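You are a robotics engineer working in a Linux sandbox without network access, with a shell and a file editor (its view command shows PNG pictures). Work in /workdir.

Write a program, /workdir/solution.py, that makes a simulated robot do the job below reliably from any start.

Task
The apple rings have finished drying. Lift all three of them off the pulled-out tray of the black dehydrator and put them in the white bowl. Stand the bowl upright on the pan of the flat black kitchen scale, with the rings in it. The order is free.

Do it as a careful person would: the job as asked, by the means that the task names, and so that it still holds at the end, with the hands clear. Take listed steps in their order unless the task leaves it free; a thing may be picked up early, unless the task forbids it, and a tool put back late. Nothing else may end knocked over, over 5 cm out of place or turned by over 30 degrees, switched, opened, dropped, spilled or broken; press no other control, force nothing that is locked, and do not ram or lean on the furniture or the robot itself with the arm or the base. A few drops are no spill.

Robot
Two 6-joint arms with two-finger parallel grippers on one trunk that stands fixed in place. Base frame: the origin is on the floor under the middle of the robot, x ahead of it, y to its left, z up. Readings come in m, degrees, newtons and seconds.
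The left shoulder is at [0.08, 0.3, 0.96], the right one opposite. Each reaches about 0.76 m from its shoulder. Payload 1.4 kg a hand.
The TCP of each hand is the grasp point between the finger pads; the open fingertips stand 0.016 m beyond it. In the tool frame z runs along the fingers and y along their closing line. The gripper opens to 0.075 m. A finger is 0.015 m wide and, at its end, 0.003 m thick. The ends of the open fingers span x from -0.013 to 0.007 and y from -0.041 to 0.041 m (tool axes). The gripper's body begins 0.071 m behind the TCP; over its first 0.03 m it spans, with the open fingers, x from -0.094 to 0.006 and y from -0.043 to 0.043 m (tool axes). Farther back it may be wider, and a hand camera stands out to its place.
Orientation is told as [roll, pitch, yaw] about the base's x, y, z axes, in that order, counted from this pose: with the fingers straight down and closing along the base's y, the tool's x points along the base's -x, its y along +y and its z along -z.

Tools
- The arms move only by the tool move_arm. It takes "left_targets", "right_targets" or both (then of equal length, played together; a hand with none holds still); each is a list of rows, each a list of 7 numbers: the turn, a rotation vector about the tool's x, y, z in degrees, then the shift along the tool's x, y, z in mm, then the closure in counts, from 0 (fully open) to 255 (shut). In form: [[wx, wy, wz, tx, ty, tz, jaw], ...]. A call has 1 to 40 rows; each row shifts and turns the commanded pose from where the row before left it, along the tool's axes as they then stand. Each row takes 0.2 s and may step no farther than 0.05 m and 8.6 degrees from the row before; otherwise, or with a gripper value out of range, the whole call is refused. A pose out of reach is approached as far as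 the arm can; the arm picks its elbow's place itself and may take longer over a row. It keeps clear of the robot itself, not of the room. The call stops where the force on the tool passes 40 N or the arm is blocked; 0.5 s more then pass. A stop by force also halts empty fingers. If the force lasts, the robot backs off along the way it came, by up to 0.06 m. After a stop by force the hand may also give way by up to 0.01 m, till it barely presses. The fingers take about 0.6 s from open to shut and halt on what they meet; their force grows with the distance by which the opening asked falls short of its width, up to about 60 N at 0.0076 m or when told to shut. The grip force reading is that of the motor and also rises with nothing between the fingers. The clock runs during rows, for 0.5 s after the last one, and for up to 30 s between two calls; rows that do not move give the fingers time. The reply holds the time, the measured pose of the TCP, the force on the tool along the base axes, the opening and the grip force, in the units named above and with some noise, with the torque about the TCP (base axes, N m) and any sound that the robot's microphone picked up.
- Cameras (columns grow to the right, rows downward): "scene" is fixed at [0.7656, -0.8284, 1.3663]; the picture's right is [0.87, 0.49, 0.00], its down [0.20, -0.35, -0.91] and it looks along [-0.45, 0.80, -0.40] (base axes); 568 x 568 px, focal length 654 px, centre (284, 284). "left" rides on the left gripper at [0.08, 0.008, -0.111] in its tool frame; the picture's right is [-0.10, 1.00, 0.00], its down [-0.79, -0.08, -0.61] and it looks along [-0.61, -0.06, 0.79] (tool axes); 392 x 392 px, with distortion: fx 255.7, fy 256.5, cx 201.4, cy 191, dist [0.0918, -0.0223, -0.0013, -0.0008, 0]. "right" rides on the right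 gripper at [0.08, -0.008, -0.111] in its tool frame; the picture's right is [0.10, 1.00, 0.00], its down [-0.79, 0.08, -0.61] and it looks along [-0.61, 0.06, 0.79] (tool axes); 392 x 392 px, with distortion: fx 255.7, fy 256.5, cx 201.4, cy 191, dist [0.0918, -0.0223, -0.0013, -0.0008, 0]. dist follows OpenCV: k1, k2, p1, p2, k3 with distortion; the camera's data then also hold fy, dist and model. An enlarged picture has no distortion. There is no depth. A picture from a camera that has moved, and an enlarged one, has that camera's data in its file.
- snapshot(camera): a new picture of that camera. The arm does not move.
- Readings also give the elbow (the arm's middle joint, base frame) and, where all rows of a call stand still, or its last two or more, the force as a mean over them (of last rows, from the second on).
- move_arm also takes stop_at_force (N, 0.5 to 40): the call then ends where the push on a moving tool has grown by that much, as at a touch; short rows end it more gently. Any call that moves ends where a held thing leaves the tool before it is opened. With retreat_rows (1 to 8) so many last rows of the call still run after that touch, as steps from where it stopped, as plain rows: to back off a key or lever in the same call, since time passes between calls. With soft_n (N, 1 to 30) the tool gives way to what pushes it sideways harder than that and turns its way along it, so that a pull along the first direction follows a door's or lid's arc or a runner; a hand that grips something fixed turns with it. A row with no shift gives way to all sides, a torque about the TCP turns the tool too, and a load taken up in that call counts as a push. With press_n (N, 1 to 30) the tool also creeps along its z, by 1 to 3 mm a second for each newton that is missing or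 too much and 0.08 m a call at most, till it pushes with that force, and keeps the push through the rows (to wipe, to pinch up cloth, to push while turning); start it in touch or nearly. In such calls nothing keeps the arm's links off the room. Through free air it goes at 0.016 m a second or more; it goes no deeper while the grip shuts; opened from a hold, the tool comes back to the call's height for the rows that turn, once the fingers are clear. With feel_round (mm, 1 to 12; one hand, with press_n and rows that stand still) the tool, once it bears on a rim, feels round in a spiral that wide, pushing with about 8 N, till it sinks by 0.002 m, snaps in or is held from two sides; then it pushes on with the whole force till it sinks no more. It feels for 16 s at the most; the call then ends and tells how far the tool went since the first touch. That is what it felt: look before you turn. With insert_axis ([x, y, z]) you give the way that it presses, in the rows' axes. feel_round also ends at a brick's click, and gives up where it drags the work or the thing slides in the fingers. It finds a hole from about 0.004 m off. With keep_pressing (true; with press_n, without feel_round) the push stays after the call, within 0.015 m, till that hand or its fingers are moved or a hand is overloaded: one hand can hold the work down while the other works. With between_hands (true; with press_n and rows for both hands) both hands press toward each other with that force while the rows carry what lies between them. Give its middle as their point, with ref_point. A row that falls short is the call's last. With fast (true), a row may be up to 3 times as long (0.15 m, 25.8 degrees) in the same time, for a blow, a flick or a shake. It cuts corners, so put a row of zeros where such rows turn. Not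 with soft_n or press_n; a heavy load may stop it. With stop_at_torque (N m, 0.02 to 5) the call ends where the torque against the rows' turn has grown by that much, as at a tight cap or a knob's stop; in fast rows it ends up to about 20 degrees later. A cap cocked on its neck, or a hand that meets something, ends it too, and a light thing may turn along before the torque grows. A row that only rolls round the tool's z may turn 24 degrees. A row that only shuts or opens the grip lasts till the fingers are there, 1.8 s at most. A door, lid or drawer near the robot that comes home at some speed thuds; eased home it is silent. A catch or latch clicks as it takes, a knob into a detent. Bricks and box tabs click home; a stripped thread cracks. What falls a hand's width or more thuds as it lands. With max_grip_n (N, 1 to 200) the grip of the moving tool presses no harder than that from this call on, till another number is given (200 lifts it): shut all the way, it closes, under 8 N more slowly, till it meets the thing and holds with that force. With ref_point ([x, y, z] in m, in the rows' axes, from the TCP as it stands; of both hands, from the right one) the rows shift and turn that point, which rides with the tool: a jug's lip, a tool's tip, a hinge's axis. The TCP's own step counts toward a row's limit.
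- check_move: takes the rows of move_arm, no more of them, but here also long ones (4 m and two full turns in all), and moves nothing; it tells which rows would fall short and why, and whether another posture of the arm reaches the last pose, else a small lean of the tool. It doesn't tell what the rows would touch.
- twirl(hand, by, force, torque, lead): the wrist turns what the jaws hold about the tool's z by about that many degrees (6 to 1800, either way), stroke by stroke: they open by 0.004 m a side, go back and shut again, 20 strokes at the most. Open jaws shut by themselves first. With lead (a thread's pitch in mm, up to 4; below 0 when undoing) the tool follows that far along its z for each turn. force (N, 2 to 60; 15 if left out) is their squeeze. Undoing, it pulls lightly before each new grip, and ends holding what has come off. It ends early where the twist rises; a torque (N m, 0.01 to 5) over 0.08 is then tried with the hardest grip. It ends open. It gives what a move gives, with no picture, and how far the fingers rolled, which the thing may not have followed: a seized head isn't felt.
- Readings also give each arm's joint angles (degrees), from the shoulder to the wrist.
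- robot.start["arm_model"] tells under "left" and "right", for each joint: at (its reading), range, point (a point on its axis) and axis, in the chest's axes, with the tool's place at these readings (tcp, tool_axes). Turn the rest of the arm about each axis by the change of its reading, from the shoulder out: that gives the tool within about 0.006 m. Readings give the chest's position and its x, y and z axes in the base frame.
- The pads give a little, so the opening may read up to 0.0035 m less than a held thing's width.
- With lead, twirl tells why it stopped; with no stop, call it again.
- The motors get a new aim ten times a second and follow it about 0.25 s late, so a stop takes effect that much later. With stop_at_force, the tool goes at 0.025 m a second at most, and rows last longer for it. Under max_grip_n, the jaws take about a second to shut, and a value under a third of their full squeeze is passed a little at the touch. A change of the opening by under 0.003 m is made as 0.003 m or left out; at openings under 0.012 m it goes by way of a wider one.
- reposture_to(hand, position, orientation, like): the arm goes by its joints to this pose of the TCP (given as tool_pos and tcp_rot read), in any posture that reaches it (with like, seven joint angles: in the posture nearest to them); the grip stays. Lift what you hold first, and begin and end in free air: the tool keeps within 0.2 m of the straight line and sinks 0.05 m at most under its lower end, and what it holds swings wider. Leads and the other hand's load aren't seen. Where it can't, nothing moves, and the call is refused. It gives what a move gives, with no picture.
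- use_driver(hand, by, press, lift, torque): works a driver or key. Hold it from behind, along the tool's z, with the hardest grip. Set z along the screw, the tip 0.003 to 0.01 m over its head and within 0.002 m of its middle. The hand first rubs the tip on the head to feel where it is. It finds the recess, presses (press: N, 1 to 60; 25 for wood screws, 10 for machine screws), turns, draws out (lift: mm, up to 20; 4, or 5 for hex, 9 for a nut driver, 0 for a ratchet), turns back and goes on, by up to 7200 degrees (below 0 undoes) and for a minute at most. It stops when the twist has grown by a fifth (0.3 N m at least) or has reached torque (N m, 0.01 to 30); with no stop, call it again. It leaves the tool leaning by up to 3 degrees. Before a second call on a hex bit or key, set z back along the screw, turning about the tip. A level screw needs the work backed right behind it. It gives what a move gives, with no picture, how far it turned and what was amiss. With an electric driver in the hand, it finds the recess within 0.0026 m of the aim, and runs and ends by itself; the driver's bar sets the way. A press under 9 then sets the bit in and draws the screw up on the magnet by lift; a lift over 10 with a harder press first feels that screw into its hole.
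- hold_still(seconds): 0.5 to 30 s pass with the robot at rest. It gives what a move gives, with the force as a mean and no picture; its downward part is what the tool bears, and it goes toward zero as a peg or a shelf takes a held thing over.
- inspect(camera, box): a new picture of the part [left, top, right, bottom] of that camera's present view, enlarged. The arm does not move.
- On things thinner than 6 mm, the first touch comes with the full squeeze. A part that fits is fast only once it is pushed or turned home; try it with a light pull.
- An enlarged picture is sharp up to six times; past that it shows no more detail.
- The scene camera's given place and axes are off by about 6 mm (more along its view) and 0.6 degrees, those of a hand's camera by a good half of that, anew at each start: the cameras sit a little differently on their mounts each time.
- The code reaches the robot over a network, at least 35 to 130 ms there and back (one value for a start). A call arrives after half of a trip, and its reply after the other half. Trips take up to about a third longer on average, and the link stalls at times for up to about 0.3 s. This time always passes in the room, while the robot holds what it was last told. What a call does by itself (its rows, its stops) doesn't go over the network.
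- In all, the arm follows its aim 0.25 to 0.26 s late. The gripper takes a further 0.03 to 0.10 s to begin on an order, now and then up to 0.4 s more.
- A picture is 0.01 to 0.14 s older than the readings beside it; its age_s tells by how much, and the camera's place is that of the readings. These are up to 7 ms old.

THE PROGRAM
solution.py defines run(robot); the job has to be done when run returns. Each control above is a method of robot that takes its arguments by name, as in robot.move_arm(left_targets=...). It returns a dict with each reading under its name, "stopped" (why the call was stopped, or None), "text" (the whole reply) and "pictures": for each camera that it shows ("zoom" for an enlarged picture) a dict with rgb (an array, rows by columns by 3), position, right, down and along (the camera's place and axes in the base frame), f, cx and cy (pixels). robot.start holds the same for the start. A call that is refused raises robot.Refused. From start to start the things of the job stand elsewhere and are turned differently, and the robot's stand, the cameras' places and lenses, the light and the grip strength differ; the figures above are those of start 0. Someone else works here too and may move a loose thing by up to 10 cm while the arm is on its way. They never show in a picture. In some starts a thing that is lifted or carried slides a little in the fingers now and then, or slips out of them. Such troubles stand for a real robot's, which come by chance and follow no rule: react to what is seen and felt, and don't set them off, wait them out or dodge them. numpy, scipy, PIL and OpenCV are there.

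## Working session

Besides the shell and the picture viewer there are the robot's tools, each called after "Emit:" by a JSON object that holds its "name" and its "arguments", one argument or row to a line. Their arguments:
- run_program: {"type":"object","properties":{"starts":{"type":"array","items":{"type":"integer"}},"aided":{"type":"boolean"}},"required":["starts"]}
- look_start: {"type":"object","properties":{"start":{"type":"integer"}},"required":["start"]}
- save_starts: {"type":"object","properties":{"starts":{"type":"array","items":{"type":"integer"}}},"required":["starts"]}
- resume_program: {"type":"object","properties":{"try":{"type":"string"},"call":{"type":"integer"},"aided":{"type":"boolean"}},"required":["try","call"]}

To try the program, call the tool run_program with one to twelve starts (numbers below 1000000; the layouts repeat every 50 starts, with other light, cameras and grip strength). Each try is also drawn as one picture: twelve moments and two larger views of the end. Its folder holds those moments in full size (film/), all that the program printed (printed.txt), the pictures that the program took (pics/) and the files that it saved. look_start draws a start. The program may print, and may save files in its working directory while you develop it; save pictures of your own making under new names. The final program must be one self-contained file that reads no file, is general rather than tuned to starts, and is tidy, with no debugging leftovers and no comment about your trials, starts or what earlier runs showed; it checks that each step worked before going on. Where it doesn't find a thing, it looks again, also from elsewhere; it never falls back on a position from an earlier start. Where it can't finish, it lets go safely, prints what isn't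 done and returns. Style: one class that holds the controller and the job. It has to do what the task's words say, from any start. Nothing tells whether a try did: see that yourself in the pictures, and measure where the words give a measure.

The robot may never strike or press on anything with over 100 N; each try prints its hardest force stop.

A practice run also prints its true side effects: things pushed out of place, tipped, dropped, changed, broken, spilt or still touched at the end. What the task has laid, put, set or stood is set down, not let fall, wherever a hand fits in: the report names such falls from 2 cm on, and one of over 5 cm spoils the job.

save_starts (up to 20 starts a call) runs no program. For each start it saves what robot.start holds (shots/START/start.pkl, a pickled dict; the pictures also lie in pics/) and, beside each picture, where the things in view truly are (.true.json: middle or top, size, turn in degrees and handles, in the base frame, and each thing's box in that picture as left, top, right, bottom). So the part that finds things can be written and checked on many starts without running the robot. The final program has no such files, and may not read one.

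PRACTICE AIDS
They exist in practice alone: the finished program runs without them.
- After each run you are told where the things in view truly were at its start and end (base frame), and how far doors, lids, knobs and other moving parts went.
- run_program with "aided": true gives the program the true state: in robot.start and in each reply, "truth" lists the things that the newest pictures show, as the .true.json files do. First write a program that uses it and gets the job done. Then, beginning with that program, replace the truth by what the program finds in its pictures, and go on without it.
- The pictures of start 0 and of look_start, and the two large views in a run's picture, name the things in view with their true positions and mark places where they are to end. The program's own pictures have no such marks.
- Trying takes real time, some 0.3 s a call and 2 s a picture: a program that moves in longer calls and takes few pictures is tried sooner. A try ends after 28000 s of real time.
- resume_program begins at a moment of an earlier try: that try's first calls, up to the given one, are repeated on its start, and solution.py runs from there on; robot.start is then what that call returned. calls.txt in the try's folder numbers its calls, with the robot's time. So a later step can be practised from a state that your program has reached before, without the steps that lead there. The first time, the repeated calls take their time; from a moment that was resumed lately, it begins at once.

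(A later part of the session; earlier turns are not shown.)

```bash
cd /workdir/dev && cat p_job.py
```

```text
    # ------------------------------------------------------------------ looking

    def _face(self, hand, place, distance):
        """Takes the hand to where its camera sees this place clear of the fingers, as steeply as it can."""
        for tilt in range(15, 46, 5):
            axes = self._pointing(self._azimuth(hand, place), tilt)
            tcp = place - axes @ (self.arms[hand].camera_place + distance * CLEAR_SIGHT)
            tcp[2] = max(tcp[2], TRAVEL_Z)
            if self._at_ease(hand, tcp, axes):
                break
        self._travel(hand, tcp, axes)

    def _see(self, view, model, near=None, within=0.14):
        """Finds things at rest.  They lie level, so a tilt they seem to have corrects the hand's lean."""
        fits = self._find(view, model, near, within)
        if near is not None and model is self.models.ring:
            fits.sort(key=lambda fit: self._gap(fit.place, near))
        if fits and view.camera in HANDS:
            arm = self.arms[view.camera]
            correction = Rotation.from_rotvec(np.cross(fits[0].axis, UP)).as_matrix()
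            turn = self._turn("z", self._azimuth(view.camera, view.tcp))
            lean = turn.T @ correction @ turn @ arm.lean
            if self._angle(lean) < 7:
                arm.lean = lean
                view.tool, view.axes = correction @ view.tool, correction @ view.axes
                view.origin = view.tcp + correction @ (view.origin - view.tcp)
                for fit in fits:
                    fit.axis = correction @ fit.axis
                    fit.pose[:5] = *(view.tcp + correction @ (fit.place - view.tcp)), *(fit.axis[:2] / fit.axis[2])
        return fits

    def _lookouts(self, hand, model, known=None, everywhere=True):
        """Places worth a look: the last known one, what the scene camera shows, then all the counter in reach."""
        if known:
            yield known.place
        for fit in self._find(self._snapshot("scene"), model):
            yield np.r_[fit.place[:2], model.height]
        foot = self.arms[hand].points[0]
        for radius in (0.5, 0.38) if everywhere else ():
            for azimuth in -np.sign(foot[1]) * np.array([25, 0, 48, -20]):
                yield np.r_[foot[:2] + radius * self._turn("z", azimuth)[:2, 0], model.height]

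    def _look_for(self, hand, model, known):
        for place in self._lookouts(hand, model, known):
            self._face(hand, place + self._turn("z", self._azimuth(hand, place)) @ model.focus, model.distance)
            view = self._snapshot(hand)
            if model is self.models.scale and self._bowl_on_pan():
                self._mask_bowl(view, self.bowl)
            fits = self._see(view, model, place, 0.25)
            if fits:
                return fits[0]
        raise RuntimeError(f"the {model.name} is not to be seen")

    def _look_for_bowl(self, hand):
        self.bowl = self._look_for(hand, self.models.bowl, self.bowl)

    def _look_for_scale(self):
        self.scale = self._look_for("right", self.models.scale, self.scale)

    def _see_loose_rings(self, view, near, within):
        rings = self._see(view, self.models.ring, near, within)
        return [ring for ring in rings if not self._lies_in_bowl(view, ring.place)]

    def _note_rings(self, view, near=None):
        """Brings the list of loose rings up to date for the part of the counter that this view shows."""
        found = self._see_loose_rings(view, near, 0.4)
        hidden = [ring for ring in self.loose_rings
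                  if not self._lookup(view.free, self._project(view, ring.place + 0.04 * self._circle(8)[1])).all()
                  and all(self._gap(ring.place, new.place) > 0.05 for new in found)]
        self.loose_rings = found + hidden
        return found

    def _other_rings(self, ring):
        return [other for other in self.loose_rings if self._gap(other.place, ring.place) > 0.04]

    def _lies_in_bowl(self, view, ring):
        """Whether a ring has light ground round it, and is seen through the bowl's mouth."""
        around = self._colours(view, ring + 0.042 * self._circle(24)[1])
        if len(around) and np.percentile(around[:, 1], 30) < 50:
            return False
        bowl = (self._find(view, self.models.bowl, ring - 0.015 * UP, 0.1) or [self.bowl])[0]
        mouth, sight = bowl.place + BOWL_RIM_Z * bowl.axis, ring - view.origin
        entry = view.origin + sight * ((mouth - view.origin) @ bowl.axis) / (sight @ bowl.axis)
        return np.linalg.norm(entry - mouth) < BOWL_RADIUS - 0.005 or self._gap(bowl.place, ring) < 0.04

    def _look_for_rings(self):
        """Looks from one place after another until a loose ring turns up; in earnest while some are missing."""
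        for hand in HANDS:
            self._take_over(hand)
            for place in self._lookouts(hand, self.models.ring, everywhere=self.rings_in_bowl < RING_COUNT):
                if self._gap(place, self.bowl.place) > 0.055:
                    self._face(hand, place, self.models.ring.distance)
                    if self._note_rings(self._snapshot(hand)):
                        return
        self.counter_searched = True

    def _bowl_shows_rings(self):
        """Whether the last view of the bowl has a ring in it, or at least some red skin."""
        pile = [RING_RADIUS * self._circle(36)[1] + height * UP for height in np.arange(0.004, 0.034, 0.002)]
        skin = self._red(self._colours(self.bowl.view, self.bowl.place + np.vstack(pile)))
        return skin.sum() > 3 or bool(self._find(self.bowl.view, self.models.ring, self.bowl.place + 0.02 * UP, 0.05))

    def _take_over(self, hand):
        """Clears the other hand out of the way."""
        self._park("left" if hand == "right" else "right")

    # ------------------------------------------------------------------ the rings

    def _ring_grip(self, hand, ring):
        """A pose with the fingertips down on either side of the ring and clear of other things, or None.

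        The hand comes straight from its shoulder, unless the ring lies askew or has been missed from there;
        after a miss it also reaches a little deeper.
        """
        missed = [miss.azimuth for miss in self.missed_grips
                  if miss.hand == hand and self._gap(miss.ring, ring.place) < 0.025]
        if len(missed) > 4:
            return None
        tips = ring.place - (PINCH_DEPTH + 0.001 * min(len(missed), 3)) * ring.axis
        others = np.array([other.place for other in self._other_rings(ring)]).reshape(-1, 1, 3)
        choices = []
        for swing in (0, 15, -15, 30, -30, 45, -45, 60, -60):
            azimuth = self._azimuth(hand, ring.place) + swing
            away, across, upward = ring.axis @ self._turn("z", azimuth)
            roll, steeper = -np.degrees(np.arctan2(across, upward)), max(np.degrees(np.arctan2(away, upward)) - 7, 0)
            drawback = abs(swing) + 5 * max(abs(roll) - 7, 0) + sum(100 for old in missed if abs(old - azimuth) < 22)
            choices.append((drawback, azimuth, roll, steeper))
        for _, azimuth, roll, steeper in sorted(choices, key=lambda choice: choice[0]):
            gripper = ring.place + GRIPPER_FOOTPRINT @ self._turn("z", azimuth).T
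            if self._gap(gripper, self.bowl.place).min() < BOWL_RADIUS + 0.016:
                continue
            if self._gap(gripper[:2], others).min(initial=1) < RING_RADIUS + 0.004:
                continue
            for tilt, short in ((38, 0), (42, 0), (45, 0), (48, 0), (48, 0.006)):
                axes = self._pointing(azimuth, tilt - steeper, roll)
                place = tips - short * self._outward(hand, ring.place) - axes @ FINGERTIP
                if self._at_ease(hand, place, axes):
                    return SimpleNamespace(hand=hand, ring=ring.place, azimuth=azimuth, place=place, axes=axes)
        return None

    def _ring_drop(self, hand, most_tilt=50):
        """Places for the TCP over the bowl and low inside it, and the tool's axes there; or None."""
        bowl = self.bowl.place
        outward = self._outward(hand, bowl)
        for tilt in range(34, most_tilt + 1, 2):
            axes = self._pointing(self._azimuth(hand, bowl), tilt)
            beyond = min(0.003 + 0.0011 * (tilt - 34), 0.014)
            height = 0.021 + 0.0004 * (tilt - 34) + 0.004 * self.rings_in_bowl
            inside = bowl + beyond * outward + height * UP - axes @ FINGERTIP
            over = bowl - 0.02 * outward + (BOWL_RIM_Z + 0.018) * UP - axes @ FINGERTIP
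            if self._at_ease(hand, inside, axes, 0.004) and self._at_ease(hand, over, axes, 0.004):
                return over, inside, axes
        return None

    def _hover_over(self, hand, ring):
        """Closes in on a ring, looking again at each stage; gives it as last seen, and the pose to grip it in."""
        grip, hover = self._ring_grip(hand, ring), 0.05
        self._face(hand, ring.place, self.models.ring.distance)
        self.loose_rings = self._other_rings(ring)
        found = self._note_rings(self._snapshot(hand), ring.place)
        for _ in range(7):
            if not found:
                break
            ring, grip = found[0], self._ring_grip(hand, found[0])
            if grip is None:
                raise RuntimeError(f"the {hand} hand cannot get at a ring")
            if hover == 0:
                return ring, grip
            self._travel(hand, grip.place + hover * ring.axis, grip.axes, within=0.004)
            self.loose_rings = self._other_rings(ring)
            found = self._see_loose_rings(self._snapshot(hand), ring.place, 0.14)
            if found:
                moved = np.linalg.norm(found[0].place - ring.place)
                hover = 0.05 if moved > 0.03 else 0.022 if moved > 0.005 or hover > 0.03 else 0
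                self.loose_rings = [found[0]] + self._other_rings(found[0])
        self.missed_grips.append(grip)
        raise RuntimeError("a ring is not where it was seen")

    def _pick_ring(self, hand, ring):
        self.counter_searched = False
        ring, grip = self._hover_over(hand, ring)
        self._go(hand, grip.place, grip.axes, within=0.0018, pace=0.008)
        self.missed_grips.append(grip)
        face = ring.place + 0.02 * self._circle(24)[1] @ self._frames(ring.pose[None])[0]
        colours = self._colours(self._snapshot(hand), face)
        if np.sum(colours[:, 1] > 70) < 0.6 * len(colours) or np.linalg.norm(self._pose(hand)[0] - grip.place) > 0.008:
            raise RuntimeError("the fingers did not come down round the ring")
        self._grip(hand, 0.0, RING_GRIP_N)
        self.arms[hand].held = SimpleNamespace(name="ring", place=grip.place, axes=grip.axes, width=(0.045, 0.068))
        self._check_hold(hand)
        self._go(hand, grip.place + 0.028 * UP, grip.axes, within=0.006, pace=0.01)
        self._check_hold(hand)
        self.missed_grips.pop()
        self.loose_rings = self._other_rings(ring)

    def _check_hold(self, hand):
        held = self.arms[hand].held
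        if not held.width[0] < self._opening(hand) < held.width[1]:
            raise RuntimeError(f"the {held.name} is not between the fingers")

    def _put_ring(self, hand):
        """Carries the ring low along the tray, lifts it over the rim and lets it go just above the bottom."""
        for _ in range(4):
            drop = self._ring_drop(hand)
            if drop is None:
                raise RuntimeError(f"the {hand} hand cannot reach into the bowl")
            over, inside, axes = drop
            place = self._pose(hand)[0]
            if place[1] - over[1] > 0.19:
                place = np.array([place[0], over[1] + 0.15, max(place[2], over[2] - 0.035)])
                self._go(hand, place, self._pointing(self._azimuth(hand, place), 40), pace=0.025)
            self._rise(hand, over[2] + 0.005, pace=0.02)
            self._go(hand, over, axes, within=0.005, pace=0.025)
            self._check_hold(hand)
            view, expected = self._snapshot(hand), self.bowl.place
            ring = view.tcp + view.tool @ FINGERTIP + 0.035 * self._circle(12)[1]
            self._mask(view, np.vstack([ring - 0.002 * UP, ring + 0.008 * UP]))
            fits = self._see(view, self.models.bowl, expected)
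            if fits:
                self.bowl = fits[0]
            else:
                self._look_for_bowl(hand)
            if fits and np.linalg.norm(self.bowl.place - expected) < 0.012:
                break
        else:
            raise RuntimeError("the hand does not come to rest over the bowl")
        over, inside, axes = self._ring_drop(hand) or drop
        self._go(hand, inside, axes, within=0.003, pace=0.01)
        self._check_hold(hand)
        self._grip(hand, self._opening(hand) + 0.008)
        self.arms[hand].held = None
        self.rings_in_bowl += 1
        self._go(hand, inside - 0.085 * axes[:, 2] + 0.012 * UP, axes, pace=0.015)
        self._grip(hand, FULL_OPENING)

    # ------------------------------------------------------------------ the bowl

    def _bowl_grip(self):
        """A pose that pinches the near rim: along the wall, or leaning out as far as the reach demands."""
        bowl, stance = self.bowl.place, Rotation.from_rotvec(np.cross(UP, self.bowl.axis)).as_matrix()
        place = bowl + stance @ ((BOWL_WALL - BOWL_RADIUS) * self._outward("right", bowl) + (BOWL_RIM_Z - 0.011) * UP)
        for tilt in np.arange(BOWL_WALL_SLOPE, 40, 2):
            axes = stance @ self._pointing(self._azimuth("right", bowl), tilt) @ self._turn("z", 90)
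            if self._at_ease("right", place, axes, sag=0.02):
                break
        return place, axes

    def _pick_bowl(self):
        self._grip("right", 0.045)
        for _ in range(5):
            expected = self.bowl.place
            place, axes = self._bowl_grip()
            self._travel("right", place - 0.035 * axes[:, 2] + 0.02 * UP, axes, within=0.005)
            fits = self._see(self._snapshot("right"), self.models.bowl, expected)
            if not fits:
                raise RuntimeError("the bowl went out of sight")
            self.bowl = fits[0]
            if np.linalg.norm(self.bowl.place - expected) < 0.008:
                break
        else:
            raise RuntimeError("the hand does not come to rest over the bowl's rim")
        place, axes = self._bowl_grip()
        self._go("right", place, axes, within=0.003, pace=0.012)
        self.counter_searched = False
        self._grip("right", 0.0, BOWL_GRIP_N)
        self.arms["right"].held = SimpleNamespace(
            name="bowl", place=place, axes=axes, width=(0.0015, 0.022), foot=None, axis=None, support=0.0)
        self._check_hold("right")
        self._watch_bowl()

    def _hold_bowl_at(self, foot, within, pace):
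        """Moves the held bowl until its foot is at this place, as level as the reach allows."""
        held = self.arms["right"].held
        level = self._pointing(self._azimuth("right", foot), BOWL_WALL_SLOPE) @ self._turn("z", 90)
        level = Rotation.from_rotvec(np.cross(level @ held.axis, UP)).as_matrix() @ level
        for tilt in range(0, 20, 2):
            axes = self._tilted_out("right", foot, level, tilt)
            if self._at_ease("right", foot - axes @ held.foot, axes, sag=0.016):
                break
        dip = BOWL_FOOT_RADIUS * np.sin(np.radians(tilt))
        self._go("right", foot + dip * UP - axes @ held.foot, axes, within, pace)
        self._check_hold("right")

    def _watch_bowl(self):
        """Sees how the bowl now sits in the fingers; gives the view, with the bowl masked."""
        view, held = self._snapshot("right"), self.arms["right"].held
        bowl = self._find_held_bowl(view)
        if bowl is None:
            raise RuntimeError("the bowl does not sit well in the fingers")
        if bowl.support > held.support or np.linalg.norm(bowl.axis @ view.tool - held.axis) > 0.1:
            held.foot, held.axis = (bowl.place - view.tcp) @ view.tool, bowl.axis @ view.tool
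            held.support = bowl.support
        self._mask_bowl(view, bowl)
        return view

    def _carry_bowl(self, goal, recheck=None):
        """Takes the bowl just clear of the ground to the goal, which recheck may amend from a view on arrival."""
        self._pick_bowl()
        start = self.bowl.place
        height = max(start[2], goal[2]) + 0.016
        self._hold_bowl_at(np.r_[start[:2], height], 0.005, 0.008)
        self._watch_bowl()
        self._hold_bowl_at(np.r_[start[:2], height], 0.005, 0.008)
        self._hold_bowl_at(np.r_[goal[:2], height], 0.005, 0.015)
        view = self._watch_bowl()
        if recheck:
            goal = np.r_[recheck(view)[:2], goal[2]]
            self._hold_bowl_at(np.r_[goal[:2], height], 0.005, 0.015)
        self._set_down("right", height - goal[2])
        self._grip("right", 0.038)
        self.arms["right"].held = None
        place, axes = self._pose("right")
        self._go("right", place - 0.035 * axes[:, 2] + 0.025 * UP, axes, pace=0.012)
        self._grip("right", FULL_OPENING)
        self.bowl.pose[:3] = goal
        self._look_for_bowl("right")

    def _room_by_tray(self):
        """How far the tray's side lies to the left of the bowl's middle, as the left hand sees it."""
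        rings = np.array([ring.place for ring in self.loose_rings])
        ring = rings[self._gap(rings, self.bowl.place).argmin()]
        self._take_over("left")
        self._face("left", 0.4 * ring + 0.6 * self.bowl.place + 0.02 * UP, 0.3)
        view = self._snapshot("left")
        bowl = (self._see(view, self.models.bowl, self.bowl.place) or [self.bowl])[0].place
        along = rings[:, 0].min() + np.arange(-0.04, 0.06, 0.004)
        rooms = np.arange(0.04, ring[1] - bowl[1] - RING_RADIUS, 0.002)
        lines = [self._colours(view, np.array([[x, bowl[1] + room, bowl[2] + TRAY_HEIGHT] for x in along]))
                 for room in rooms]
        light = np.array([np.log(np.percentile(line[:, 1], 30) + 5) if len(line) > 8 else np.nan for line in lines])
        steps = np.nan_to_num([light[k - 5:k].mean() - light[k:k + 5].mean() for k in range(5, len(light) - 4)])
        return rooms[5 + steps.argmax()] if steps.max(initial=0) > 0.4 else None

    def _loading_place(self):
        """The free spot beside the tray that is nearest to the left arm; the counter reaches as far as the scale."""
        room = self._room_by_tray()
        self._take_over("right")
        self._look_for_scale()
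        self._look_for_bowl("right")
        bowl = self.bowl.place
        front = self.scale.place[0] - SCALE_HALF @ abs(self._scale_axes()[0])
        xs = front + BOWL_FOOT_RADIUS + np.arange(0, 0.2, 0.004)
        ys = bowl[1] + (room - BOWL_RADIUS - 0.003 if room else 0.0) - np.arange(0, 0.1, 0.004)
        spots = np.stack(np.meshgrid(xs, ys, self._counter_level()), -1).reshape(-1, 3)
        free = self._gap_to_scale(spots) > 0.065
        for ring in self.loose_rings:
            free &= self._gap(spots, ring.place) > 0.13
        return min(spots[free], key=lambda spot: self._gap(spot, self.arms["left"].points[0]), default=bowl)

    def _bring_bowl(self):
        """Stands the bowl where the left hand reaches into it with ease, unless it is about there already."""
        spot = self._loading_place()
        foot = self.arms["left"].points[0]
        if self._gap(spot, foot) < self._gap(self.bowl.place, foot) - 0.012:
            self._carry_bowl(spot)
        self.bowl_brought_to = self.bowl.place

    # ------------------------------------------------------------------ the scale

    def _scale_axes(self):
        return self._turn("z", np.degrees(self.scale.pose[5]))[:, :2]

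    def _gap_to_scale(self, places):
        beyond = abs((places - self.scale.place) @ self._scale_axes()) - SCALE_HALF
        return np.linalg.norm(np.maximum(beyond, 0), axis=-1)

    def _counter_level(self):
        """The counter's height as the right arm reads it, taken from where it sees the bowl stand."""
        return self.bowl.place[2] - SCALE_HEIGHT * (self._gap_to_scale(self.bowl.place) == 0)

    def _pan(self):
        return self.scale.place + PAN_OFFSET * self._scale_axes()[:, 0]

    def _bowl_on_pan(self):
        return bool(self.bowl and self.scale and self.bowl.axis[2] > 0.99
                    and self._gap(self.bowl.place, self._pan()) < PAN_HALF - BOWL_FOOT_RADIUS - 0.011)

    def _pan_beneath(self, view):
        """The pan's middle as seen past the held bowl.  An unseen scale is trusted only if it proved to have stayed."""
        fits = self._see(view, self.models.scale, self.scale.place)
        if fits:
            self.scale = fits[0]
        elif self.scale_missed_at is None or self._gap(self.scale_missed_at, self.scale.place) > 0.015:
            self.scale_missed_at = self.scale.place
            raise RuntimeError("the scale is not to be seen beneath the bowl")
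        return self._pan()

    def _weigh_bowl(self):
        self._take_over("right")
        self._look_for_scale()
        self._look_for_bowl("right")
        if not self._bowl_on_pan():
            self._carry_bowl(np.r_[self._pan()[:2], self._counter_level() + SCALE_HEIGHT], self._pan_beneath)
            self.loose_rings = []
            self._look_for_scale()
        if not self._bowl_shows_rings():
            self.rings_in_bowl = 0

    # ------------------------------------------------------------------ the job

    def _advance(self):
        """Does the next thing that is still to be done; tells whether there was one."""
        if self.bowl is None:
            self._take_over("right")
            self._look_for_bowl("right")
        if not self.loose_rings and not self.counter_searched:
            self._look_for_rings()
        for hand in ("right", "left") if self._bowl_on_pan() else ("left",):
            rings = [ring for ring in self.loose_rings if self._ring_grip(hand, ring)]
            brought = self.bowl_brought_to is not None and self._gap(self.bowl.place, self.bowl_brought_to) < 0.03
            if rings and hand == "left" and not brought and not self._ring_drop(hand, most_tilt=42):
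                self._bring_bowl()
                return True
            if rings and self._ring_drop(hand):
                self._take_over(hand)
                if self.bowl.view.camera != hand:
                    self._look_for_bowl(hand)
                    return True
                self._pick_ring(hand, min(rings, key=lambda ring: self._gap(ring.place, self.bowl.place)))
                self._put_ring(hand)
                return True
        if not self._bowl_on_pan():
            self._weigh_bowl()
            return True
        return False

    def _put_back(self, hand, held):
        if self._gap(self._pose(hand)[0], held.place) > 0.02:
            self._rise(hand, held.place[2] + (0.035 if held.name == "bowl" else 0.08), pace=0.01)
            above = np.r_[held.place[:2], self._pose(hand)[0][2]]
            self._go(hand, above, held.axes, within=0.006, pace=0.015)
        if self._pose(hand)[0][2] > held.place[2] + 0.004:
            self._set_down(hand, self._pose(hand)[0][2] - held.place[2])

    def _let_go(self, hand):
        """Puts back what the hand still holds once its fingers have settled, and lifts it clear."""
        arm = self.arms[hand]
        held, arm.held = arm.held, None
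        if held:
            self._play(hand, np.zeros((15, 6)))
            if self._opening(hand) > 0.0015:
                self._put_back(hand, held)
        if arm.jaw == SHUT:
            self._grip(hand, self._opening(hand) + 0.025)
        self._rise(hand, pace=0.02)
        self._grip(hand, FULL_OPENING)

    def _clear_hands(self):
        for hand in HANDS:
            try:
                self._let_go(hand)
                self._park(hand)
            except (RuntimeError, self.robot.Refused) as setback:
                print(f"While drawing back: {setback}.")

    def run(self):
        for hand in HANDS:
            self._calibrate(hand, self.robot.start["pictures"][hand])
        self._clear_hands()
        for _ in range(30):
            try:
                if not self._advance():
                    break
            except (RuntimeError, self.robot.Refused) as setback:
                print(f"Trying again, as {setback}.")
                self._clear_hands()
        self._clear_hands()
        if self.loose_rings:
            print(f"Not done: {len(self.loose_rings)} of the rings could not be put in the bowl.")
        elif self.rings_in_bowl < RING_COUNT:
            print(f"Not sure: no ring lies about, but only {self.rings_in_bowl} were seen to go into the bowl.")
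        if not self._bowl_on_pan():
            print("Not done: the bowl does not stand on the scale's pan.")


def run(robot):
    AppleRingJob(robot).run()
```

```bash
cd /workdir/dev && cat p_move.py
```

```text
    # ------------------------------------------------------------------ geometry

    @staticmethod
    def _turn(axis, angle):
        return Rotation.from_euler(axis, angle, degrees=True).as_matrix()

    @staticmethod
    def _angle(rotation):
        return np.degrees(Rotation.from_matrix(rotation).magnitude())

    @staticmethod
    def _gap(one, other):
        """The distance between two places, seen from above."""
        return np.linalg.norm((one - other)[..., :2], axis=-1)

    def _azimuth(self, hand, place):
        x, y, _ = place - self.arms[hand].points[0]
        return np.degrees(np.arctan2(y, x))

    def _outward(self, hand, place):
        return self._turn("z", self._azimuth(hand, place))[:, 0]

    def _pointing(self, azimuth, tilt, roll=0.0):
        """Tool axes with the fingers tilted outward from straight down, and closing across."""
        return self._turn("yxz", [-tilt, roll, azimuth]) @ FINGERS_DOWN

    def _tilted_out(self, hand, place, axes, tilt):
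        azimuth = self._azimuth(hand, place)
        return self._pointing(azimuth, tilt) @ self._pointing(azimuth, 0).T @ axes

    def _reaches(self, hand, place, axes):
        """Whether the joints can put the TCP at this pose."""
        arm = self.arms[hand]
        angles = POSTURE + self._azimuth(hand, place) * np.eye(len(POSTURE))[0]
        for _ in range(25):
            turn, shift, points, directions = np.eye(3), np.zeros(3), [], []
            steps = Rotation.from_rotvec(arm.directions * (angles - arm.angles)[:, None], degrees=True).as_matrix()
            for point, direction, step in zip(arm.points, arm.directions, steps):
                points.append(turn @ point + shift)
                directions.append(turn @ direction)
                turn, shift = turn @ step, shift + turn @ (point - step @ point)
            tcp = turn @ arm.tcp + shift
            miss = np.r_[place - tcp, 0.2 * Rotation.from_matrix(axes @ (turn @ arm.tool).T).as_rotvec()]
            if np.linalg.norm(miss) < 3e-4:
                return True
            jacobian = np.c_[np.cross(directions, tcp - points), 0.2 * np.array(directions)]
            change = np.linalg.solve(jacobian @ jacobian.T + 1e-4 * np.eye(len(angles)), jacobian @ miss)
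            angles = np.clip(angles + np.clip(np.degrees(change), -25, 25), *arm.limits.T)
        return False

    def _at_ease(self, hand, place, axes, sag=0.008):
        """Whether a true pose is in reach with enough to spare for making up the arm's sag."""
        spare = sag * (UP + 0.6 * self._outward(hand, place))
        return self._reaches(hand, place + spare, self._lean(hand, place).T @ axes)

    def _within_reach(self, hand, place, axes):
        """This pose or the nearest one that the joints allow: drawn in toward the arm or, failing that, tilted out."""
        for tilt in (0, 5, 10, 20):
            tilted = self._tilted_out(hand, place, axes, tilt)
            for back in np.arange(0.0, 0.25, 0.003):
                nearer = place - back * self._outward(hand, place)
                if self._reaches(hand, nearer, tilted):
                    return nearer, tilted
        raise RuntimeError(f"the {hand} arm cannot take up a pose")

    # ------------------------------------------------------------------ moving

    def _read(self, hand):
        turn = Rotation.from_euler("xyz", self.reading[hand + "_tcp_rot"], degrees=True)
        return np.array(self.reading[hand + "_tool_pos"]), turn.as_matrix() @ FINGERS_DOWN

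    def _lean(self, hand, place):
        """The turn from the tool's axes as read to its true ones; it goes round with the arm."""
        turn = self._turn("z", self._azimuth(hand, place))
        return turn @ self.arms[hand].lean @ turn.T

    def _pose(self, hand):
        place, axes = self._read(hand)
        return place, self._lean(hand, place) @ axes

    def _opening(self, hand):
        return self.reading[hand + "_grip_width"]

    def _play(self, hand, rows, **options):
        rows = [[*map(float, row), self.arms[hand].jaw] for row in rows]
        for first in range(0, len(rows), 40):
            self.reading = self.robot.move_arm(**{hand + "_targets": rows[first:first + 40]}, **options)
            if self.reading["stopped"]:
                self.arms[hand].aim = self._read(hand)
                if "left the tool" in self.reading["stopped"]:
                    self.arms[hand].held = None
                raise RuntimeError(f"the {hand} arm stopped: {self.reading['stopped']}")

    def _aim(self, hand, place, axes, pace):
        """Moves the commanded pose along a line to this one, by no more than pace a row."""
        start, start_axes = self.arms[hand].aim
        turn = Rotation.from_matrix(start_axes.T @ axes).as_rotvec(degrees=True)
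        count = 1 + int(max(np.linalg.norm(place - start), np.linalg.norm(turn) * 0.005) / pace)
        passed = start_axes @ Rotation.from_rotvec(np.outer(range(count), turn / count), degrees=True).as_matrix()
        self.arms[hand].aim = place, axes
        self._play(hand, [np.r_[turn, 1000 * (place - start) @ before] / count for before in passed])

    def _go(self, hand, place, axes, within=0.012, pace=0.04):
        """Goes to a true pose, aiming past it by as much as the soft joints trail, until it is there."""
        arm = self.arms[hand]
        axes = self._lean(hand, place).T @ axes
        for _ in range(6):
            now, now_axes = self._read(hand)
            if np.linalg.norm(place - now) < within and self._angle(axes @ now_axes.T) < 1 + 300 * within:
                break
            trail = Rotation.from_matrix(arm.aim[1] @ now_axes.T).as_rotvec(degrees=True)
            aim_axes = Rotation.from_rotvec(np.clip(trail, -8, 8), degrees=True).as_matrix() @ axes
            aim = place + np.clip(arm.aim[0] - now, [-0.025, -0.025, -0.009], 0.035)
            aim, aim_axes = self._within_reach(hand, aim, aim_axes)
            if np.linalg.norm(aim - arm.aim[0]) < 0.0007 and self._angle(aim_axes @ arm.aim[1].T) < 0.7:
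                break
            self._aim(hand, aim, aim_axes, pace)

    def _rise(self, hand, height=TRAVEL_Z, pace=0.04):
        place, axes = self._pose(hand)
        if place[2] < height - 0.01:
            if axes[2, 2] < -np.cos(np.radians(12)):
                axes = self._tilted_out(hand, place, axes, 12)
            self._go(hand, np.r_[place[:2], height], axes, pace=pace)

    def _set_down(self, hand, depth):
        """Lowers a load by this much, then takes the sag out of the aim: the ground bears it, and is not pressed."""
        place, axes = self.arms[hand].aim
        self._aim(hand, place - (depth + 0.005) * UP, axes, pace=0.004)
        self._aim(hand, *self._read(hand), pace=0.004)

    def _travel(self, hand, place, axes, within=0.012):
        """Goes up, across over everything on the counter, and down to a pose."""
        if self._gap(place, self._pose(hand)[0]) > 0.03 or self._angle(axes @ self._pose(hand)[1].T) > 20:
            self._rise(hand)
            self._go(hand, np.r_[place[:2], max(place[2], TRAVEL_Z)], axes)
        self._go(hand, place, axes, within, pace=0.025)

    def _park(self, hand):
        """Draws the hand back in front of its shoulder, out of the other one's way."""
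        place = np.r_[self.arms[hand].points[0, :2] + [0.24, 0.0], TRAVEL_Z + 0.02]
        self._travel(hand, place, self._pointing(0, 15), within=0.03)

    def _grip(self, hand, opening, force=None):
        arm, jaw = self.arms[hand], int(round(SHUT * (1 - min(opening / FULL_OPENING, 1))))
        if jaw != arm.jaw:
            arm.jaw = jaw
            self._play(hand, np.zeros((3, 6)), **({"max_grip_n": force} if force else {}))
```

```bash
cd /workdir && ls runs | tail -30; cat dev/tr.sh dev/slip.sh dev/grips.py dev/vw.py; cat dev/tail_dev.py
```

```text
015_start75
015_start79
015_start80
015_start81
015_start82
015_start83
016_start100
016_start101
016_start103
016_start110
016_start112
016_start113
016_start84
016_start85
016_start86
016_start87
016_start88
016_start89
017_start119
017_start121
017_start125
017_start129
017_start160
017_start168
017_start170
017_start173
017_start174
017_start177
017_start179
017_start182
#!/bin/bash
# tr.sh run from to [width]
awk -v a=$2 -v b=$3 '{ if ($1 ~ /^[0-9]+$/) n=$1+0; if (n>=a && n<=b) print }' /workdir/runs/$1/trace.txt | sed 's/  */ /g; s/\[ /[/g' | cut -c1-${4:-170}
#!/bin/bash
# slip.sh run before after
for n in $(grep '!!' /workdir/runs/$1/trace.txt | awk '{print $1}' | uniq); do /workdir/dev/tr.sh $1 $((n-${2:-3})) $((n+${3:-9})) ${4:-150} | grep -v '!!.*stopped\|CLEAR_H\|grip . 75' | sed 's/TEXT.*sound/SOUND/'; echo ---; done
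import sys,re,glob
for run in sorted(sum([glob.glob(f'/workdir/runs/{a}_*') for a in sys.argv[1:]],[])):
    out=[];t0=None
    for l in open(run+'/trace.txt'):
        m=re.search(r't(\d+) +grip (\w) 0 -> w([\d.]+) F([\d.]+)',l)
        if m: out.append('%s%s/%s'%(m[2],m[3],m[4])); t0=int(m[1])
        m=re.search(r't(\d+) +!! the \w+ arm stopped: stopped in row (\d+)',l)
        if m and not out[-1].endswith(')'): out[-1]+='(SLIP +%ds)'%(int(m[1])-t0)
    print(run[-11:],' '.join(out))
import sys,pickle,glob; sys.path.insert(0,'/workdir/dev')
import numpy as np,cv2
from types import SimpleNamespace
from mont import mont
import final
np.set_printoptions(precision=1,suppress=True,linewidth=190)
_st=pickle.load(open('/workdir/shots/0/start.pkl','rb')); J=final.AppleRingJob(SimpleNamespace(start=_st))
def finds(run): return pickle.load(open(f'/workdir/runs/{run}/log.pkl','rb'))['finds']
def view(f):
    v=SimpleNamespace(**f['view']); v.rgb=v.rgb.astype(np.float32); v.edges={}; v.free=v.free.copy(); return v
def draw(v,model,poses,gamma=.8):
    im=np.ascontiguousarray((255*(v.rgb/255)**gamma).astype(np.uint8))
    cs,_=cv2.findContours(np.uint8(v.free==0),cv2.RETR_LIST,cv2.CHAIN_APPROX_NONE); cv2.drawContours(im,cs,-1,(60,60,255),1)
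    for pose in poses:
        px,n,sg,sh=J._segments(v,model,pose[None],3); h=J._match(v,model,pose[None],2.0,3)[0][0]
        for p,hh,s in zip(px[0],h,sh[0]):
            if s: cv2.circle(im,tuple(np.round(p).astype(int).tolist()),1,(0,200,0) if hh>.4 else (255,0,0),-1)
    return im
def show(items,cols=5,size=330,out='/workdir/dev/a.png'):
    ims=[];lab=[]
    for run,ns in items:
        seen=set()
        for f in finds(run):
            if f['n'] in ns and f['n'] not in seen:
                seen.add(f['n']); v=view(f); m=getattr(J.models,f['model'],None)
                ims.append(draw(v,m,[p for p,s in f['fits']])); lab.append(f"{run} {f['n']} {f['model']}")
    mont(ims,cols,size,lab).save(out)
if __name__=='__main__':
    show([(a.split(':')[0],[int(x) for x in a.split(':')[1].split(',')]) for a in sys.argv[1:]])


import pickle, sys, time, traceback
np.set_printoptions(precision=1, suppress=True, linewidth=200)
class Spy:
    def __init__(s, r):
        s.r = r; s.start = r.start; s.Refused = r.Refused; s.n = 0; s.truth = r.start.get('truth') or []; s.npic = 0
    def __getattr__(s, k):
        f = getattr(s.r, k)
        def g(**kw):
            rep = f(**kw); s.n += 1
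            if rep.get('pictures'): s.truth = rep.get('truth') or []; s.npic += 1
            if rep.get('stopped') or 'ound' in rep.get('text', '').replace('round', ''): TR.write('      TEXT %s\n' % rep['text'].replace('\n', ' | ')[:900])
            return rep
        return g
TR = open('trace.txt', 'w')
class Dev(AppleRingJob):
    def __init__(s, r):
        s.finds = []; s.depth = 0; s.moves = []
        super().__init__(r)
    def say(s, *a): TR.write('%d t%.0f %s' % (s.robot.n, s.reading['time'], ' ' * s.depth) + ' '.join(str(x) for x in a) + '\n'); TR.flush()
    def _go(s, hand, place, axes, within=0.012, pace=0.04):
        n = s.robot.n
        try: super()._go(hand, place, axes, within, pace)
        finally:
            p, R = s._pose(hand)
            if s.robot.n > n: s.say('go', hand[0], place * 1000, 'tilt%.0f' % np.degrees(np.arccos(-axes[2, 2])), 'n%d' % (s.robot.n - n), 'err', (p - place) * 1000, '%.1fdeg' % s._angle(R @ axes.T), 'trail', (s.arms[hand].aim[0] - p) * 1000, 'w%.1f' % (s._opening(hand) * 1000))
    def _play(s, hand, rows, **o):
        try: super()._play(hand, rows, **o)
        finally: s.moves.append((s.robot.n, hand, s.arms[hand].aim, {k: v for k, v in s.reading.items() if k.startswith(hand) or k in ('time', 'stopped')}))
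    def _grip(s, hand, opening, force=None):
        if force and LOOK: s._extra(hand)
        super()._grip(hand, opening, force); s.say('grip', hand[0], round(opening * 1000), '-> w%.1f F%.1f' % (s._opening(hand) * 1000, s.reading[hand + '_gripper_force']))
    def _extra(s, hand):
        v = s._snapshot(hand); s._keep(v, 'none', None, 0, [])
    def _keep(s, view, name, near, within, fits):
        d = {k: (v.astype(np.uint8) if k == 'rgb' else np.copy(v) if isinstance(v, np.ndarray) else v) for k, v in vars(view).items() if k != 'edges'}
        s.finds.append(dict(n=s.robot.n, view=d, model=name, near=None if near is None else near.copy(), within=within, truth=s.robot.truth, fits=[(f.pose.copy(), f.support) for f in fits]))
    def _find(s, view, model, near=None, within=0.14):
        fits = super()._find(view, model, near, within); name = [k for k, v in vars(s.models).items() if v is model][0]
        s._keep(view, name, near, within, fits)
        tn = dict(ring='apple ring', bowl='used dish', scale='kitchen scale').get(name); dz = dict(ring=.003, bowl=-.034, scale=.009).get(name, 0)
        C = np.array([t['centre'] for t in s.robot.truth if t['name'] == tn and 'centre' in t]).reshape(-1, 3) + [0, 0, dz]
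        s.say('FIND', view.camera[0], name, *['%s s%.2f tilt%s' % (f.place * 1000, f.support, np.degrees(f.axis[:2])) + (' e%s;' % ((f.place - C[np.linalg.norm(C - f.place, axis=1).argmin()]) * 1000) if len(C) else ';') for f in fits],
              *[('true', t['centre'], t.get('tilt')) for t in s.robot.truth if t['name'] == tn and 'centre' in t and ((t.get('tilt') or 0) > 1 or not fits)])
        return fits
    def _find_held_bowl(s, view):
        f = super()._find_held_bowl(view); s._keep(view, 'bowl', None, 0.04, [f] if f else [])
        if not f: return f
        T = [t for t in s.robot.truth if t['name'] == 'used dish' and 'centre' in t]
        s.say('HELD s%.2f' % f.support, 'foot', (f.place - view.tcp) @ view.tool * 1000, 'tilt', np.degrees(f.axis[:2]), *[(t['centre'], t.get('tilt')) for t in T]); return f
    def _bowl_shows_rings(s):
        r = super()._bowl_shows_rings(); s.say('SHOWS', r); return r
    def _room_by_tray(s):
        r = super()._room_by_tray(); s.say('ROOM', r, [round(t['centre'][1] - .185, 3) for t in s.robot.truth if 'drying' in t['name']], [t['centre'] for t in s.robot.truth if t['name'] == 'used dish' and 'centre' in t]); return r
    def _pan_beneath(s, view):
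        prior = s.scale.pose.copy(); r = super()._pan_beneath(view); s.finds[-1]['prior'] = prior; s.say('beneath', r * 1000); return r
def _traced(name):
    def f(s, *a, **k):
        s.say(name.upper(), *[x for x in a if isinstance(x, str)]); s.depth += 1
        try: return getattr(AppleRingJob, name)(s, *a, **k)
        except RuntimeError as e: s.say('!!', e); raise
        finally: s.depth -= 1
    setattr(Dev, name, f)
for _n in ('_pick_ring', '_put_ring', '_bring_bowl', '_weigh_bowl', '_carry_bowl', '_clear_hands', '_look_for_rings'): _traced(_n)
LOOK = False
def run(robot):
    j = Dev(Spy(robot))
    try: j.run()
    finally:
        print('calls', j.robot.n, 'pics', j.robot.npic, 't', j.reading['time'], 'cal', [a.calibrated for a in j.arms.values()])
        pickle.dump(dict(finds=j.finds, moves=j.moves), open('log.pkl', 'wb')); TR.close()

MESS = False
if MESS:
    def _mess_ring(s, hand):
        if not hasattr(s, 'rng'): s.rng = np.random.default_rng(int(np.asarray(s.robot.start['pictures']['scene']['rgb']).sum()))
        if s.rings_in_bowl == 2 and not hasattr(s, 'm1'):
            s.m1 = 1; over, inside, axes = s._ring_drop(hand); p = s._pose(hand)[0]; p = np.array([p[0], over[1] + .15, over[2]])
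            s._rise(hand, over[2]); s._go(hand, p, axes); d = s.rng.uniform(.075, .125); u = (p - over) / np.linalg.norm(p - over)
            s._go(hand, over + u * (d - .02), axes, within=.005); s._grip(hand, .075); s.arms[hand].held = None
            raise RuntimeError('DROPPED ring at %.3f' % d)
        return _put0(s, hand)
    _put0 = Dev._put_ring; Dev._put_ring = _mess_ring
    def _mess_bowl(s, foot, within, pace):
        if s.rings_in_bowl >= 2 and not hasattr(s, 'm2') and s._gap(foot, s.bowl.place) > .1 and hasattr(s, 'rng'):
            s.m2 = 1; d = s.rng.uniform(.085, .115); f = foot + (np.r_[s.bowl.place[:2], foot[2]] - foot) * d / abs(foot[1] - s.bowl.place[1])
            AppleRingJob._hold_bowl_at(s, f, within, pace); s._grip('right', .04); s.arms['right'].held = None
            raise RuntimeError('DROPPED bowl at %.3f' % d)
        return AppleRingJob._hold_bowl_at(s, foot, within, pace)
    Dev._hold_bowl_at = _mess_bowl
```

```bash
cd /workdir && dev/slip.sh 017_start119 8 10 190; grep -n "TEXT" runs/017_start119/trace.txt | cut -c1-900; python3 dev/grips.py 016 017
```

```text
87 t118 FIND l ring [580.5 62.1 929. ] s0.95 tilt[-0. 0.1] e[2.5 3.1 -5. ];
88 t119 go l [574.4 65. 961.9] tilt38 n1 err [-1.6 -0.7 -1.7] 0.5deg trail [1.5 1. -2.1] w74.5
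89 t119 FIND l ring [582.1 63.1 929.3] s0.95 tilt[0.1 -0.5] e[4.1 4.1 -4.7];
91 t122 go l [576.1 65.6 940.2] tilt38 n2 err [0.4 -0.2 0.4] 0.3deg trail [0.7 2.9 -9.4] w74.5
93 t124 grip l 0 -> w57.1 F17.2
 TEXT time: 126.0 | left_tool_pos: [0.5751, 0.068, 0.962] | left_tcp_rot: [0.4, -38.5, -24.5] | left_wrist_force: [-1.0, -0.3, -0.7] | left_wrist_torque: [0.02, -0.01, 0.03] | left_grip_widt
95 t126 go l [576.1 65.6 968.2] tilt38 n2 err [-1. 2.4 -6.2] 0.5deg trail [0. 0. 0.] w44.5
96 t127 grip l 70 -> w69.4 F0.0
97 t129 go l [574.2 67.4 1035. ] tilt37 n1 err [-8. 4.3 6.9] 0.8deg trail [0.7 -0. -6.8] w69.4
99 t132 go l [300.1 299.8 1055. ] tilt15 n1 err [9.1 -2.2 0.5] 0.7deg trail [-7.9 1.7 -4.8] w75.1
99 t132 _PICK_RING left
101 t135 go l [509.2 83.2 1046.8] tilt35 n2 err [2.3 -2. 1.8] 0.9deg trail [3.4 0.9 -1.5] w75.1
102 t135 FIND l ring [575.8 65.5 926.2] s0.95 tilt[-0.2 0.4] e[-1.2 3.5 -7.8];
---
152 t190 grip l 0 -> w63.9 F3.6
154 t192 go l [584.2 250.9 967.8] tilt38 n2 err [-0.5 -0.5 -1.5] 0.7deg trail [1.8 -0.7 6.9] w63.9
154 t192 _PUT_RING left
156 t195 go l [583.7 60.4 972.9] tilt40 n2 err [1.2 0. 0.7] 0.2deg trail [-0.9 -0.3 -6.1] w63.9
157 t196 go l [584.9 60.4 1012.9] tilt40 n1 err [0.1 0.1 0.5] 0.3deg trail [-1. -0.4 -6.6] w63.9
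158 t198 go l [492.6 -89.6 1007.9] tilt42 n1 err [-0.6 1.3 0.9] 0.3deg trail [-0.4 -1.7 -7.5] w63.9
159 t198 FIND l bowl [512.6 -106.1 907.7] s0.86 tilt[0.6 -1. ] e[1.6 3.9 -2.3];
 TEXT time: 201.3 | left_tool_pos: [0.505, -0.1011, 0.9813] | left_tcp_rot: [0.2, -42.9, -42.2] | left_wrist_force: [-0.5, 1.1, -1.0] | left_wrist_torque: [-0.01, -0.03, -0.02] | left_grip_w
160 t201 go l [517.9 -111.8 955.6] tilt44 n1 err [-12.9 10.7 25.7] 0.5deg trail [0. 0. 0.] w35.4
161 t203 grip l 60 -> w60.2 F0.1
167 t208 go l [505.2 -100.9 1035. ] tilt44 n6 err [-13.2 12.4 -5.5] 0.6deg trail [-0.3 -0.9 -0.9] w60.2
169 t212 go l [300.1 299.8 1055. ] tilt15 n1 err [3.1 -0.6 -1.4] 0.4deg trail [-3.2 -0.2 -0.7] w75.1
169 t212 _LOOK_FOR_RINGS
170 t212 FIND s ring ('true', [0.513, -0.112, 0.927], 0) ('true', [0.509, -0.111, 0.933], 0) ('true', [0.512, -0.111, 0.921], 0)
---
80:      TEXT time: 126.0 | left_tool_pos: [0.5751, 0.068, 0.962] | left_tcp_rot: [0.4, -38.5, -24.5] | left_wrist_force: [-1.0, -0.3, -0.7] | left_wrist_torque: [0.02, -0.01, 0.03] | left_grip_width: 0.0445 | left_gripper_force: 0.1 | left_joint angles: [24.3, 42.6, 0.0, 55.8, 43.0, 90.3, -0.1] | left_elbow: [0.2409, 0.2181, 1.154] | right_tool_pos: [0.3023, -0.2975, 1.0574] | right_tcp_rot: [-1.3, -15.7, 0.8] | right_wrist_force: [-0.2, -0.9, 0.0] | right_wrist_torque: [0.0, 0.03, 0.0] | right_grip_width: 0.0751 | right_gripper_force: 0.1 | right_joint angles: [1.5, -8.7, 0.0, 94.0, 79.0, 91.4, 0.7] | right_elbow: [0.0399, -0.2999, 1.2212] | left joints allow a turn about the tool's z of: [120.0, -120.0] | chest position: [0.0001, -0.0002, 0.96] | chest axes: [[1.0, 0.0, 0.0], [0.0, 1.0, 0.0], [0.0, 0.0, 1.0]] | stopped in row 1 (left hand): the held thing left the tool; the commanded 
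124:      TEXT time: 201.3 | left_tool_pos: [0.505, -0.1011, 0.9813] | left_tcp_rot: [0.2, -42.9, -42.2] | left_wrist_force: [-0.5, 1.1, -1.0] | left_wrist_torque: [-0.01, -0.03, -0.02] | left_grip_width: 0.0354 | left_gripper_force: 0.0 | left_joint angles: [42.1, 50.0, 0.0, 40.5, 46.6, 90.1, -0.1] | left_elbow: [0.2248, 0.151, 1.1301] | right_tool_pos: [0.3022, -0.2975, 1.0574] | right_tcp_rot: [-1.2, -15.7, 0.8] | right_wrist_force: [1.4, 0.6, 0.2] | right_wrist_torque: [-0.02, 0.01, -0.02] | right_grip_width: 0.0751 | right_gripper_force: 0.1 | right_joint angles: [1.5, -8.7, 0.0, 94.0, 79.0, 91.4, 0.7] | right_elbow: [0.0399, -0.2999, 1.2212] | left joints allow a turn about the tool's z of: [120.0, -120.0] | chest position: [0.0001, -0.0002, 0.96] | chest axes: [[1.0, 0.0, 0.0], [0.0, 1.0, 0.0], [0.0, 0.0, 1.0]] | stopped in row 4 (left hand): the held thing left the tool; the comm
16_start100 r11.2/29.5(SLIP +6s) r12.0/31.2 l58.5/4.6 l58.2/4.6 l63.6/2.7 r11.5/30.3
16_start101 l58.6/4.2 l59.2/3.1 l64.1/3.1 r12.8/32.1
16_start103 l57.6/5.9 l57.6/7.5 l63.6/3.4 r12.4/27.5(SLIP +7s) r12.4/27.2
16_start110 r11.1/34.2 l57.6/7.4 l59.3/2.8 l64.0/3.1(SLIP +5s) l64.0/4.0 r12.2/30.0
16_start112 r11.4/31.1 l58.5/5.8 l56.6/4.1 l58.1/7.4 r10.6/32.9
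16_start113 r11.4/32.6 l59.7/2.6 l63.5/3.0 l59.3/3.7 r10.6/31.9
016_start84 l58.1/5.1(SLIP +5s) l59.1/3.1 l58.1/4.5 l63.7/4.1(SLIP +7s) r12.5/33.9 r58.4/5.4
016_start85 r11.9/30.9 l58.4/5.6 l58.2/5.8 l58.4/5.8 r12.0/30.7
016_start86 l58.3/6.0 l58.3/5.7 l63.6/3.8(SLIP +6s) l59.5/2.3 r10.6/31.0(SLIP +8s) r11.8/32.2
016_start87 r11.6/34.4 l57.8/8.7 l58.4/6.4 l64.0/5.2 r11.0/33.8
016_start88 r11.3/30.9 l56.3/5.7 l58.6/4.1 l63.6/3.8 r12.2/31.5
016_start89 l58.5/5.4 r11.0/29.5 l58.1/5.5 l63.8/4.3(SLIP +2s) l58.5/4.8 r11.8/32.2
17_start119 r12.2/30.1 l56.8/2.9 l57.1/17.2(SLIP +2s) l58.5/5.6 l63.9/3.6(SLIP +11s) r11.6/29.9
17_start121 l58.4/6.0 l58.0/7.1 l58.6/6.4 r11.2/33.3(SLIP +8s) r10.4/31.5
17_start125 l58.9/5.5 l58.7/5.8 l63.9/4.5(SLIP +5s) l63.7/5.3(SLIP +5s) l59.4/3.4(SLIP +2s) l63.5/3.9 r11.3/30.1
17_start129 l58.2/4.7 r12.0/27.5 l58.2/4.4 l63.8/4.1 r12.0/27.3(SLIP +7s) r11.7/28.3(SLIP +6s) r10.8/32.7(SLIP +8s)
17_start160 r10.4/30.3 l58.3/5.1 l58.3/5.8 l58.5/6.2 r11.5/30.7
17_start168 l56.4/2.5 l0.0/0.1 l58.0/5.8 l63.6/4.0 r12.0/31.8
17_start170 l56.4/17.1 l63.7/2.3 l63.5/3.4 r12.0/28.0(SLIP +7s)
17_start173 l58.2/4.9 l58.2/4.8 l58.4/5.1 r12.2/30.5
17_start174 l58.5/4.8 l58.5/4.8 l58.5/5.5 r12.2/29.2
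17_start177 l58.3/5.1 l63.7/3.1 l59.4/2.6 r10.3/30.9
17_start179 l58.5/5.7 l58.5/5.1 l63.8/4.3 r11.0/30.1
17_start182 l58.5/5.9 l58.5/5.6 l63.6/3.5 r12.3/31.1
```

```bash
cd /workdir && cat > dev/modes.py <<'EOF'
import sys,re,glob
import numpy as np
rows=[]
for run in sorted(sum([glob.glob(f'/workdir/runs/{a}_*') for a in sys.argv[1:]],[])):
    try: L=open(run+'/trace.txt').read().split('\n')
    except FileNotFoundError: continue
    cur=None; lastfind=None; lastgo=None
    for l in L:
        l2=re.sub(r'\[\s+','[',l)
        m=re.search(r'FIND \w ring \[([^\]]*)\] s[\d.]+ tilt\[[^\]]*\] e\[([^\]]*)\]',l2)
        if m: lastfind=(np.array(m[1].split(),float),np.array(m[2].split(),float))
        m=re.search(r'go \w \[([^\]]*)\] tilt(\d+) n\d+ err \[([^\]]*)\]',l2)
        if m: lastgo=(np.array(m[1].split(),float),int(m[2]),np.array(m[3].split(),float))
        m=re.search(r't(\d+) +grip (\w) 0 -> w([\d.]+) F([\d.]+)',l)
        if m:
            cur=None
            if float(m[3])>40 and lastfind is not None:
                cur=dict(run=run.split('/')[-1],hand=m[2],w=float(m[3]),F=float(m[4]),t=int(m[1]),y=lastfind[0][1],x=lastfind[0][0],tilt=lastgo[1],ez=lastgo[2][2],slip=None,wend=float(m[3]))
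                rows.append(cur)
            continue
        if cur:
            m=re.search(r' go .* w([\d.]+)$',l)
            if m and float(m[1])>50: cur['wend']=float(m[1])
            m=re.search(r't(\d+) +!! the \w+ arm stopped: stopped in row (\d+)',l)
            if m: cur['slip']=int(m[1])-cur['t']; cur=None
            elif re.search(r'grip \w [1-9]',l): cur=None
import collections
def tab(key):
    d=collections.defaultdict(lambda:[0,0,0,0])
    for r in rows:
        k=key(r); hi=r['w']>61.5
        d[k][2*hi]+=1; d[k][2*hi+1]+=r['slip'] is not None
    for k in sorted(d): print('  ',k,'narrow n,slips',d[k][:2],'wide n,slips',d[k][2:])
print(len(rows)); tab(lambda r:'all'); print('tilt'); tab(lambda r:r['tilt']); print('y'); tab(lambda r:int(r['y']//50)*50); print('ez'); tab(lambda r:round(r['ez']))
print(np.histogram([r['w'] for r in rows],np.arange(54,67))[0])
EOF
python3 dev/modes.py 008 009 010 011 012 013 016 017; ls runs | cut -c1-3 | uniq -c | tr '\n' ' '
```

```text
153
   all narrow n,slips [115, 4] wide n,slips [38, 9]
tilt
   38 narrow n,slips [113, 4] wide n,slips [38, 9]
   42 narrow n,slips [1, 0] wide n,slips [0, 0]
   50 narrow n,slips [1, 0] wide n,slips [0, 0]
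y
   -50 narrow n,slips [2, 0] wide n,slips [0, 0]
   0 narrow n,slips [2, 0] wide n,slips [0, 0]
   50 narrow n,slips [24, 1] wide n,slips [0, 0]
   100 narrow n,slips [45, 2] wide n,slips [2, 0]
   150 narrow n,slips [20, 1] wide n,slips [1, 1]
   200 narrow n,slips [15, 0] wide n,slips [5, 0]
   250 narrow n,slips [5, 0] wide n,slips [15, 3]
   300 narrow n,slips [1, 0] wide n,slips [12, 5]
   350 narrow n,slips [1, 0] wide n,slips [3, 0]
ez
   -1 narrow n,slips [1, 0] wide n,slips [0, 0]
   0 narrow n,slips [27, 2] wide n,slips [16, 5]
   1 narrow n,slips [82, 2] wide n,slips [22, 4]
   2 narrow n,slips [5, 0] wide n,slips [0, 0]
[ 0  0  7 18 69 21  0  0  0 31  7  0]
      1 003       6 004       1 005       1 006       1 007       4 008      12 009       1 010       1 011       1 012       6 013       6 014       6 015      12 016      12 017 
```

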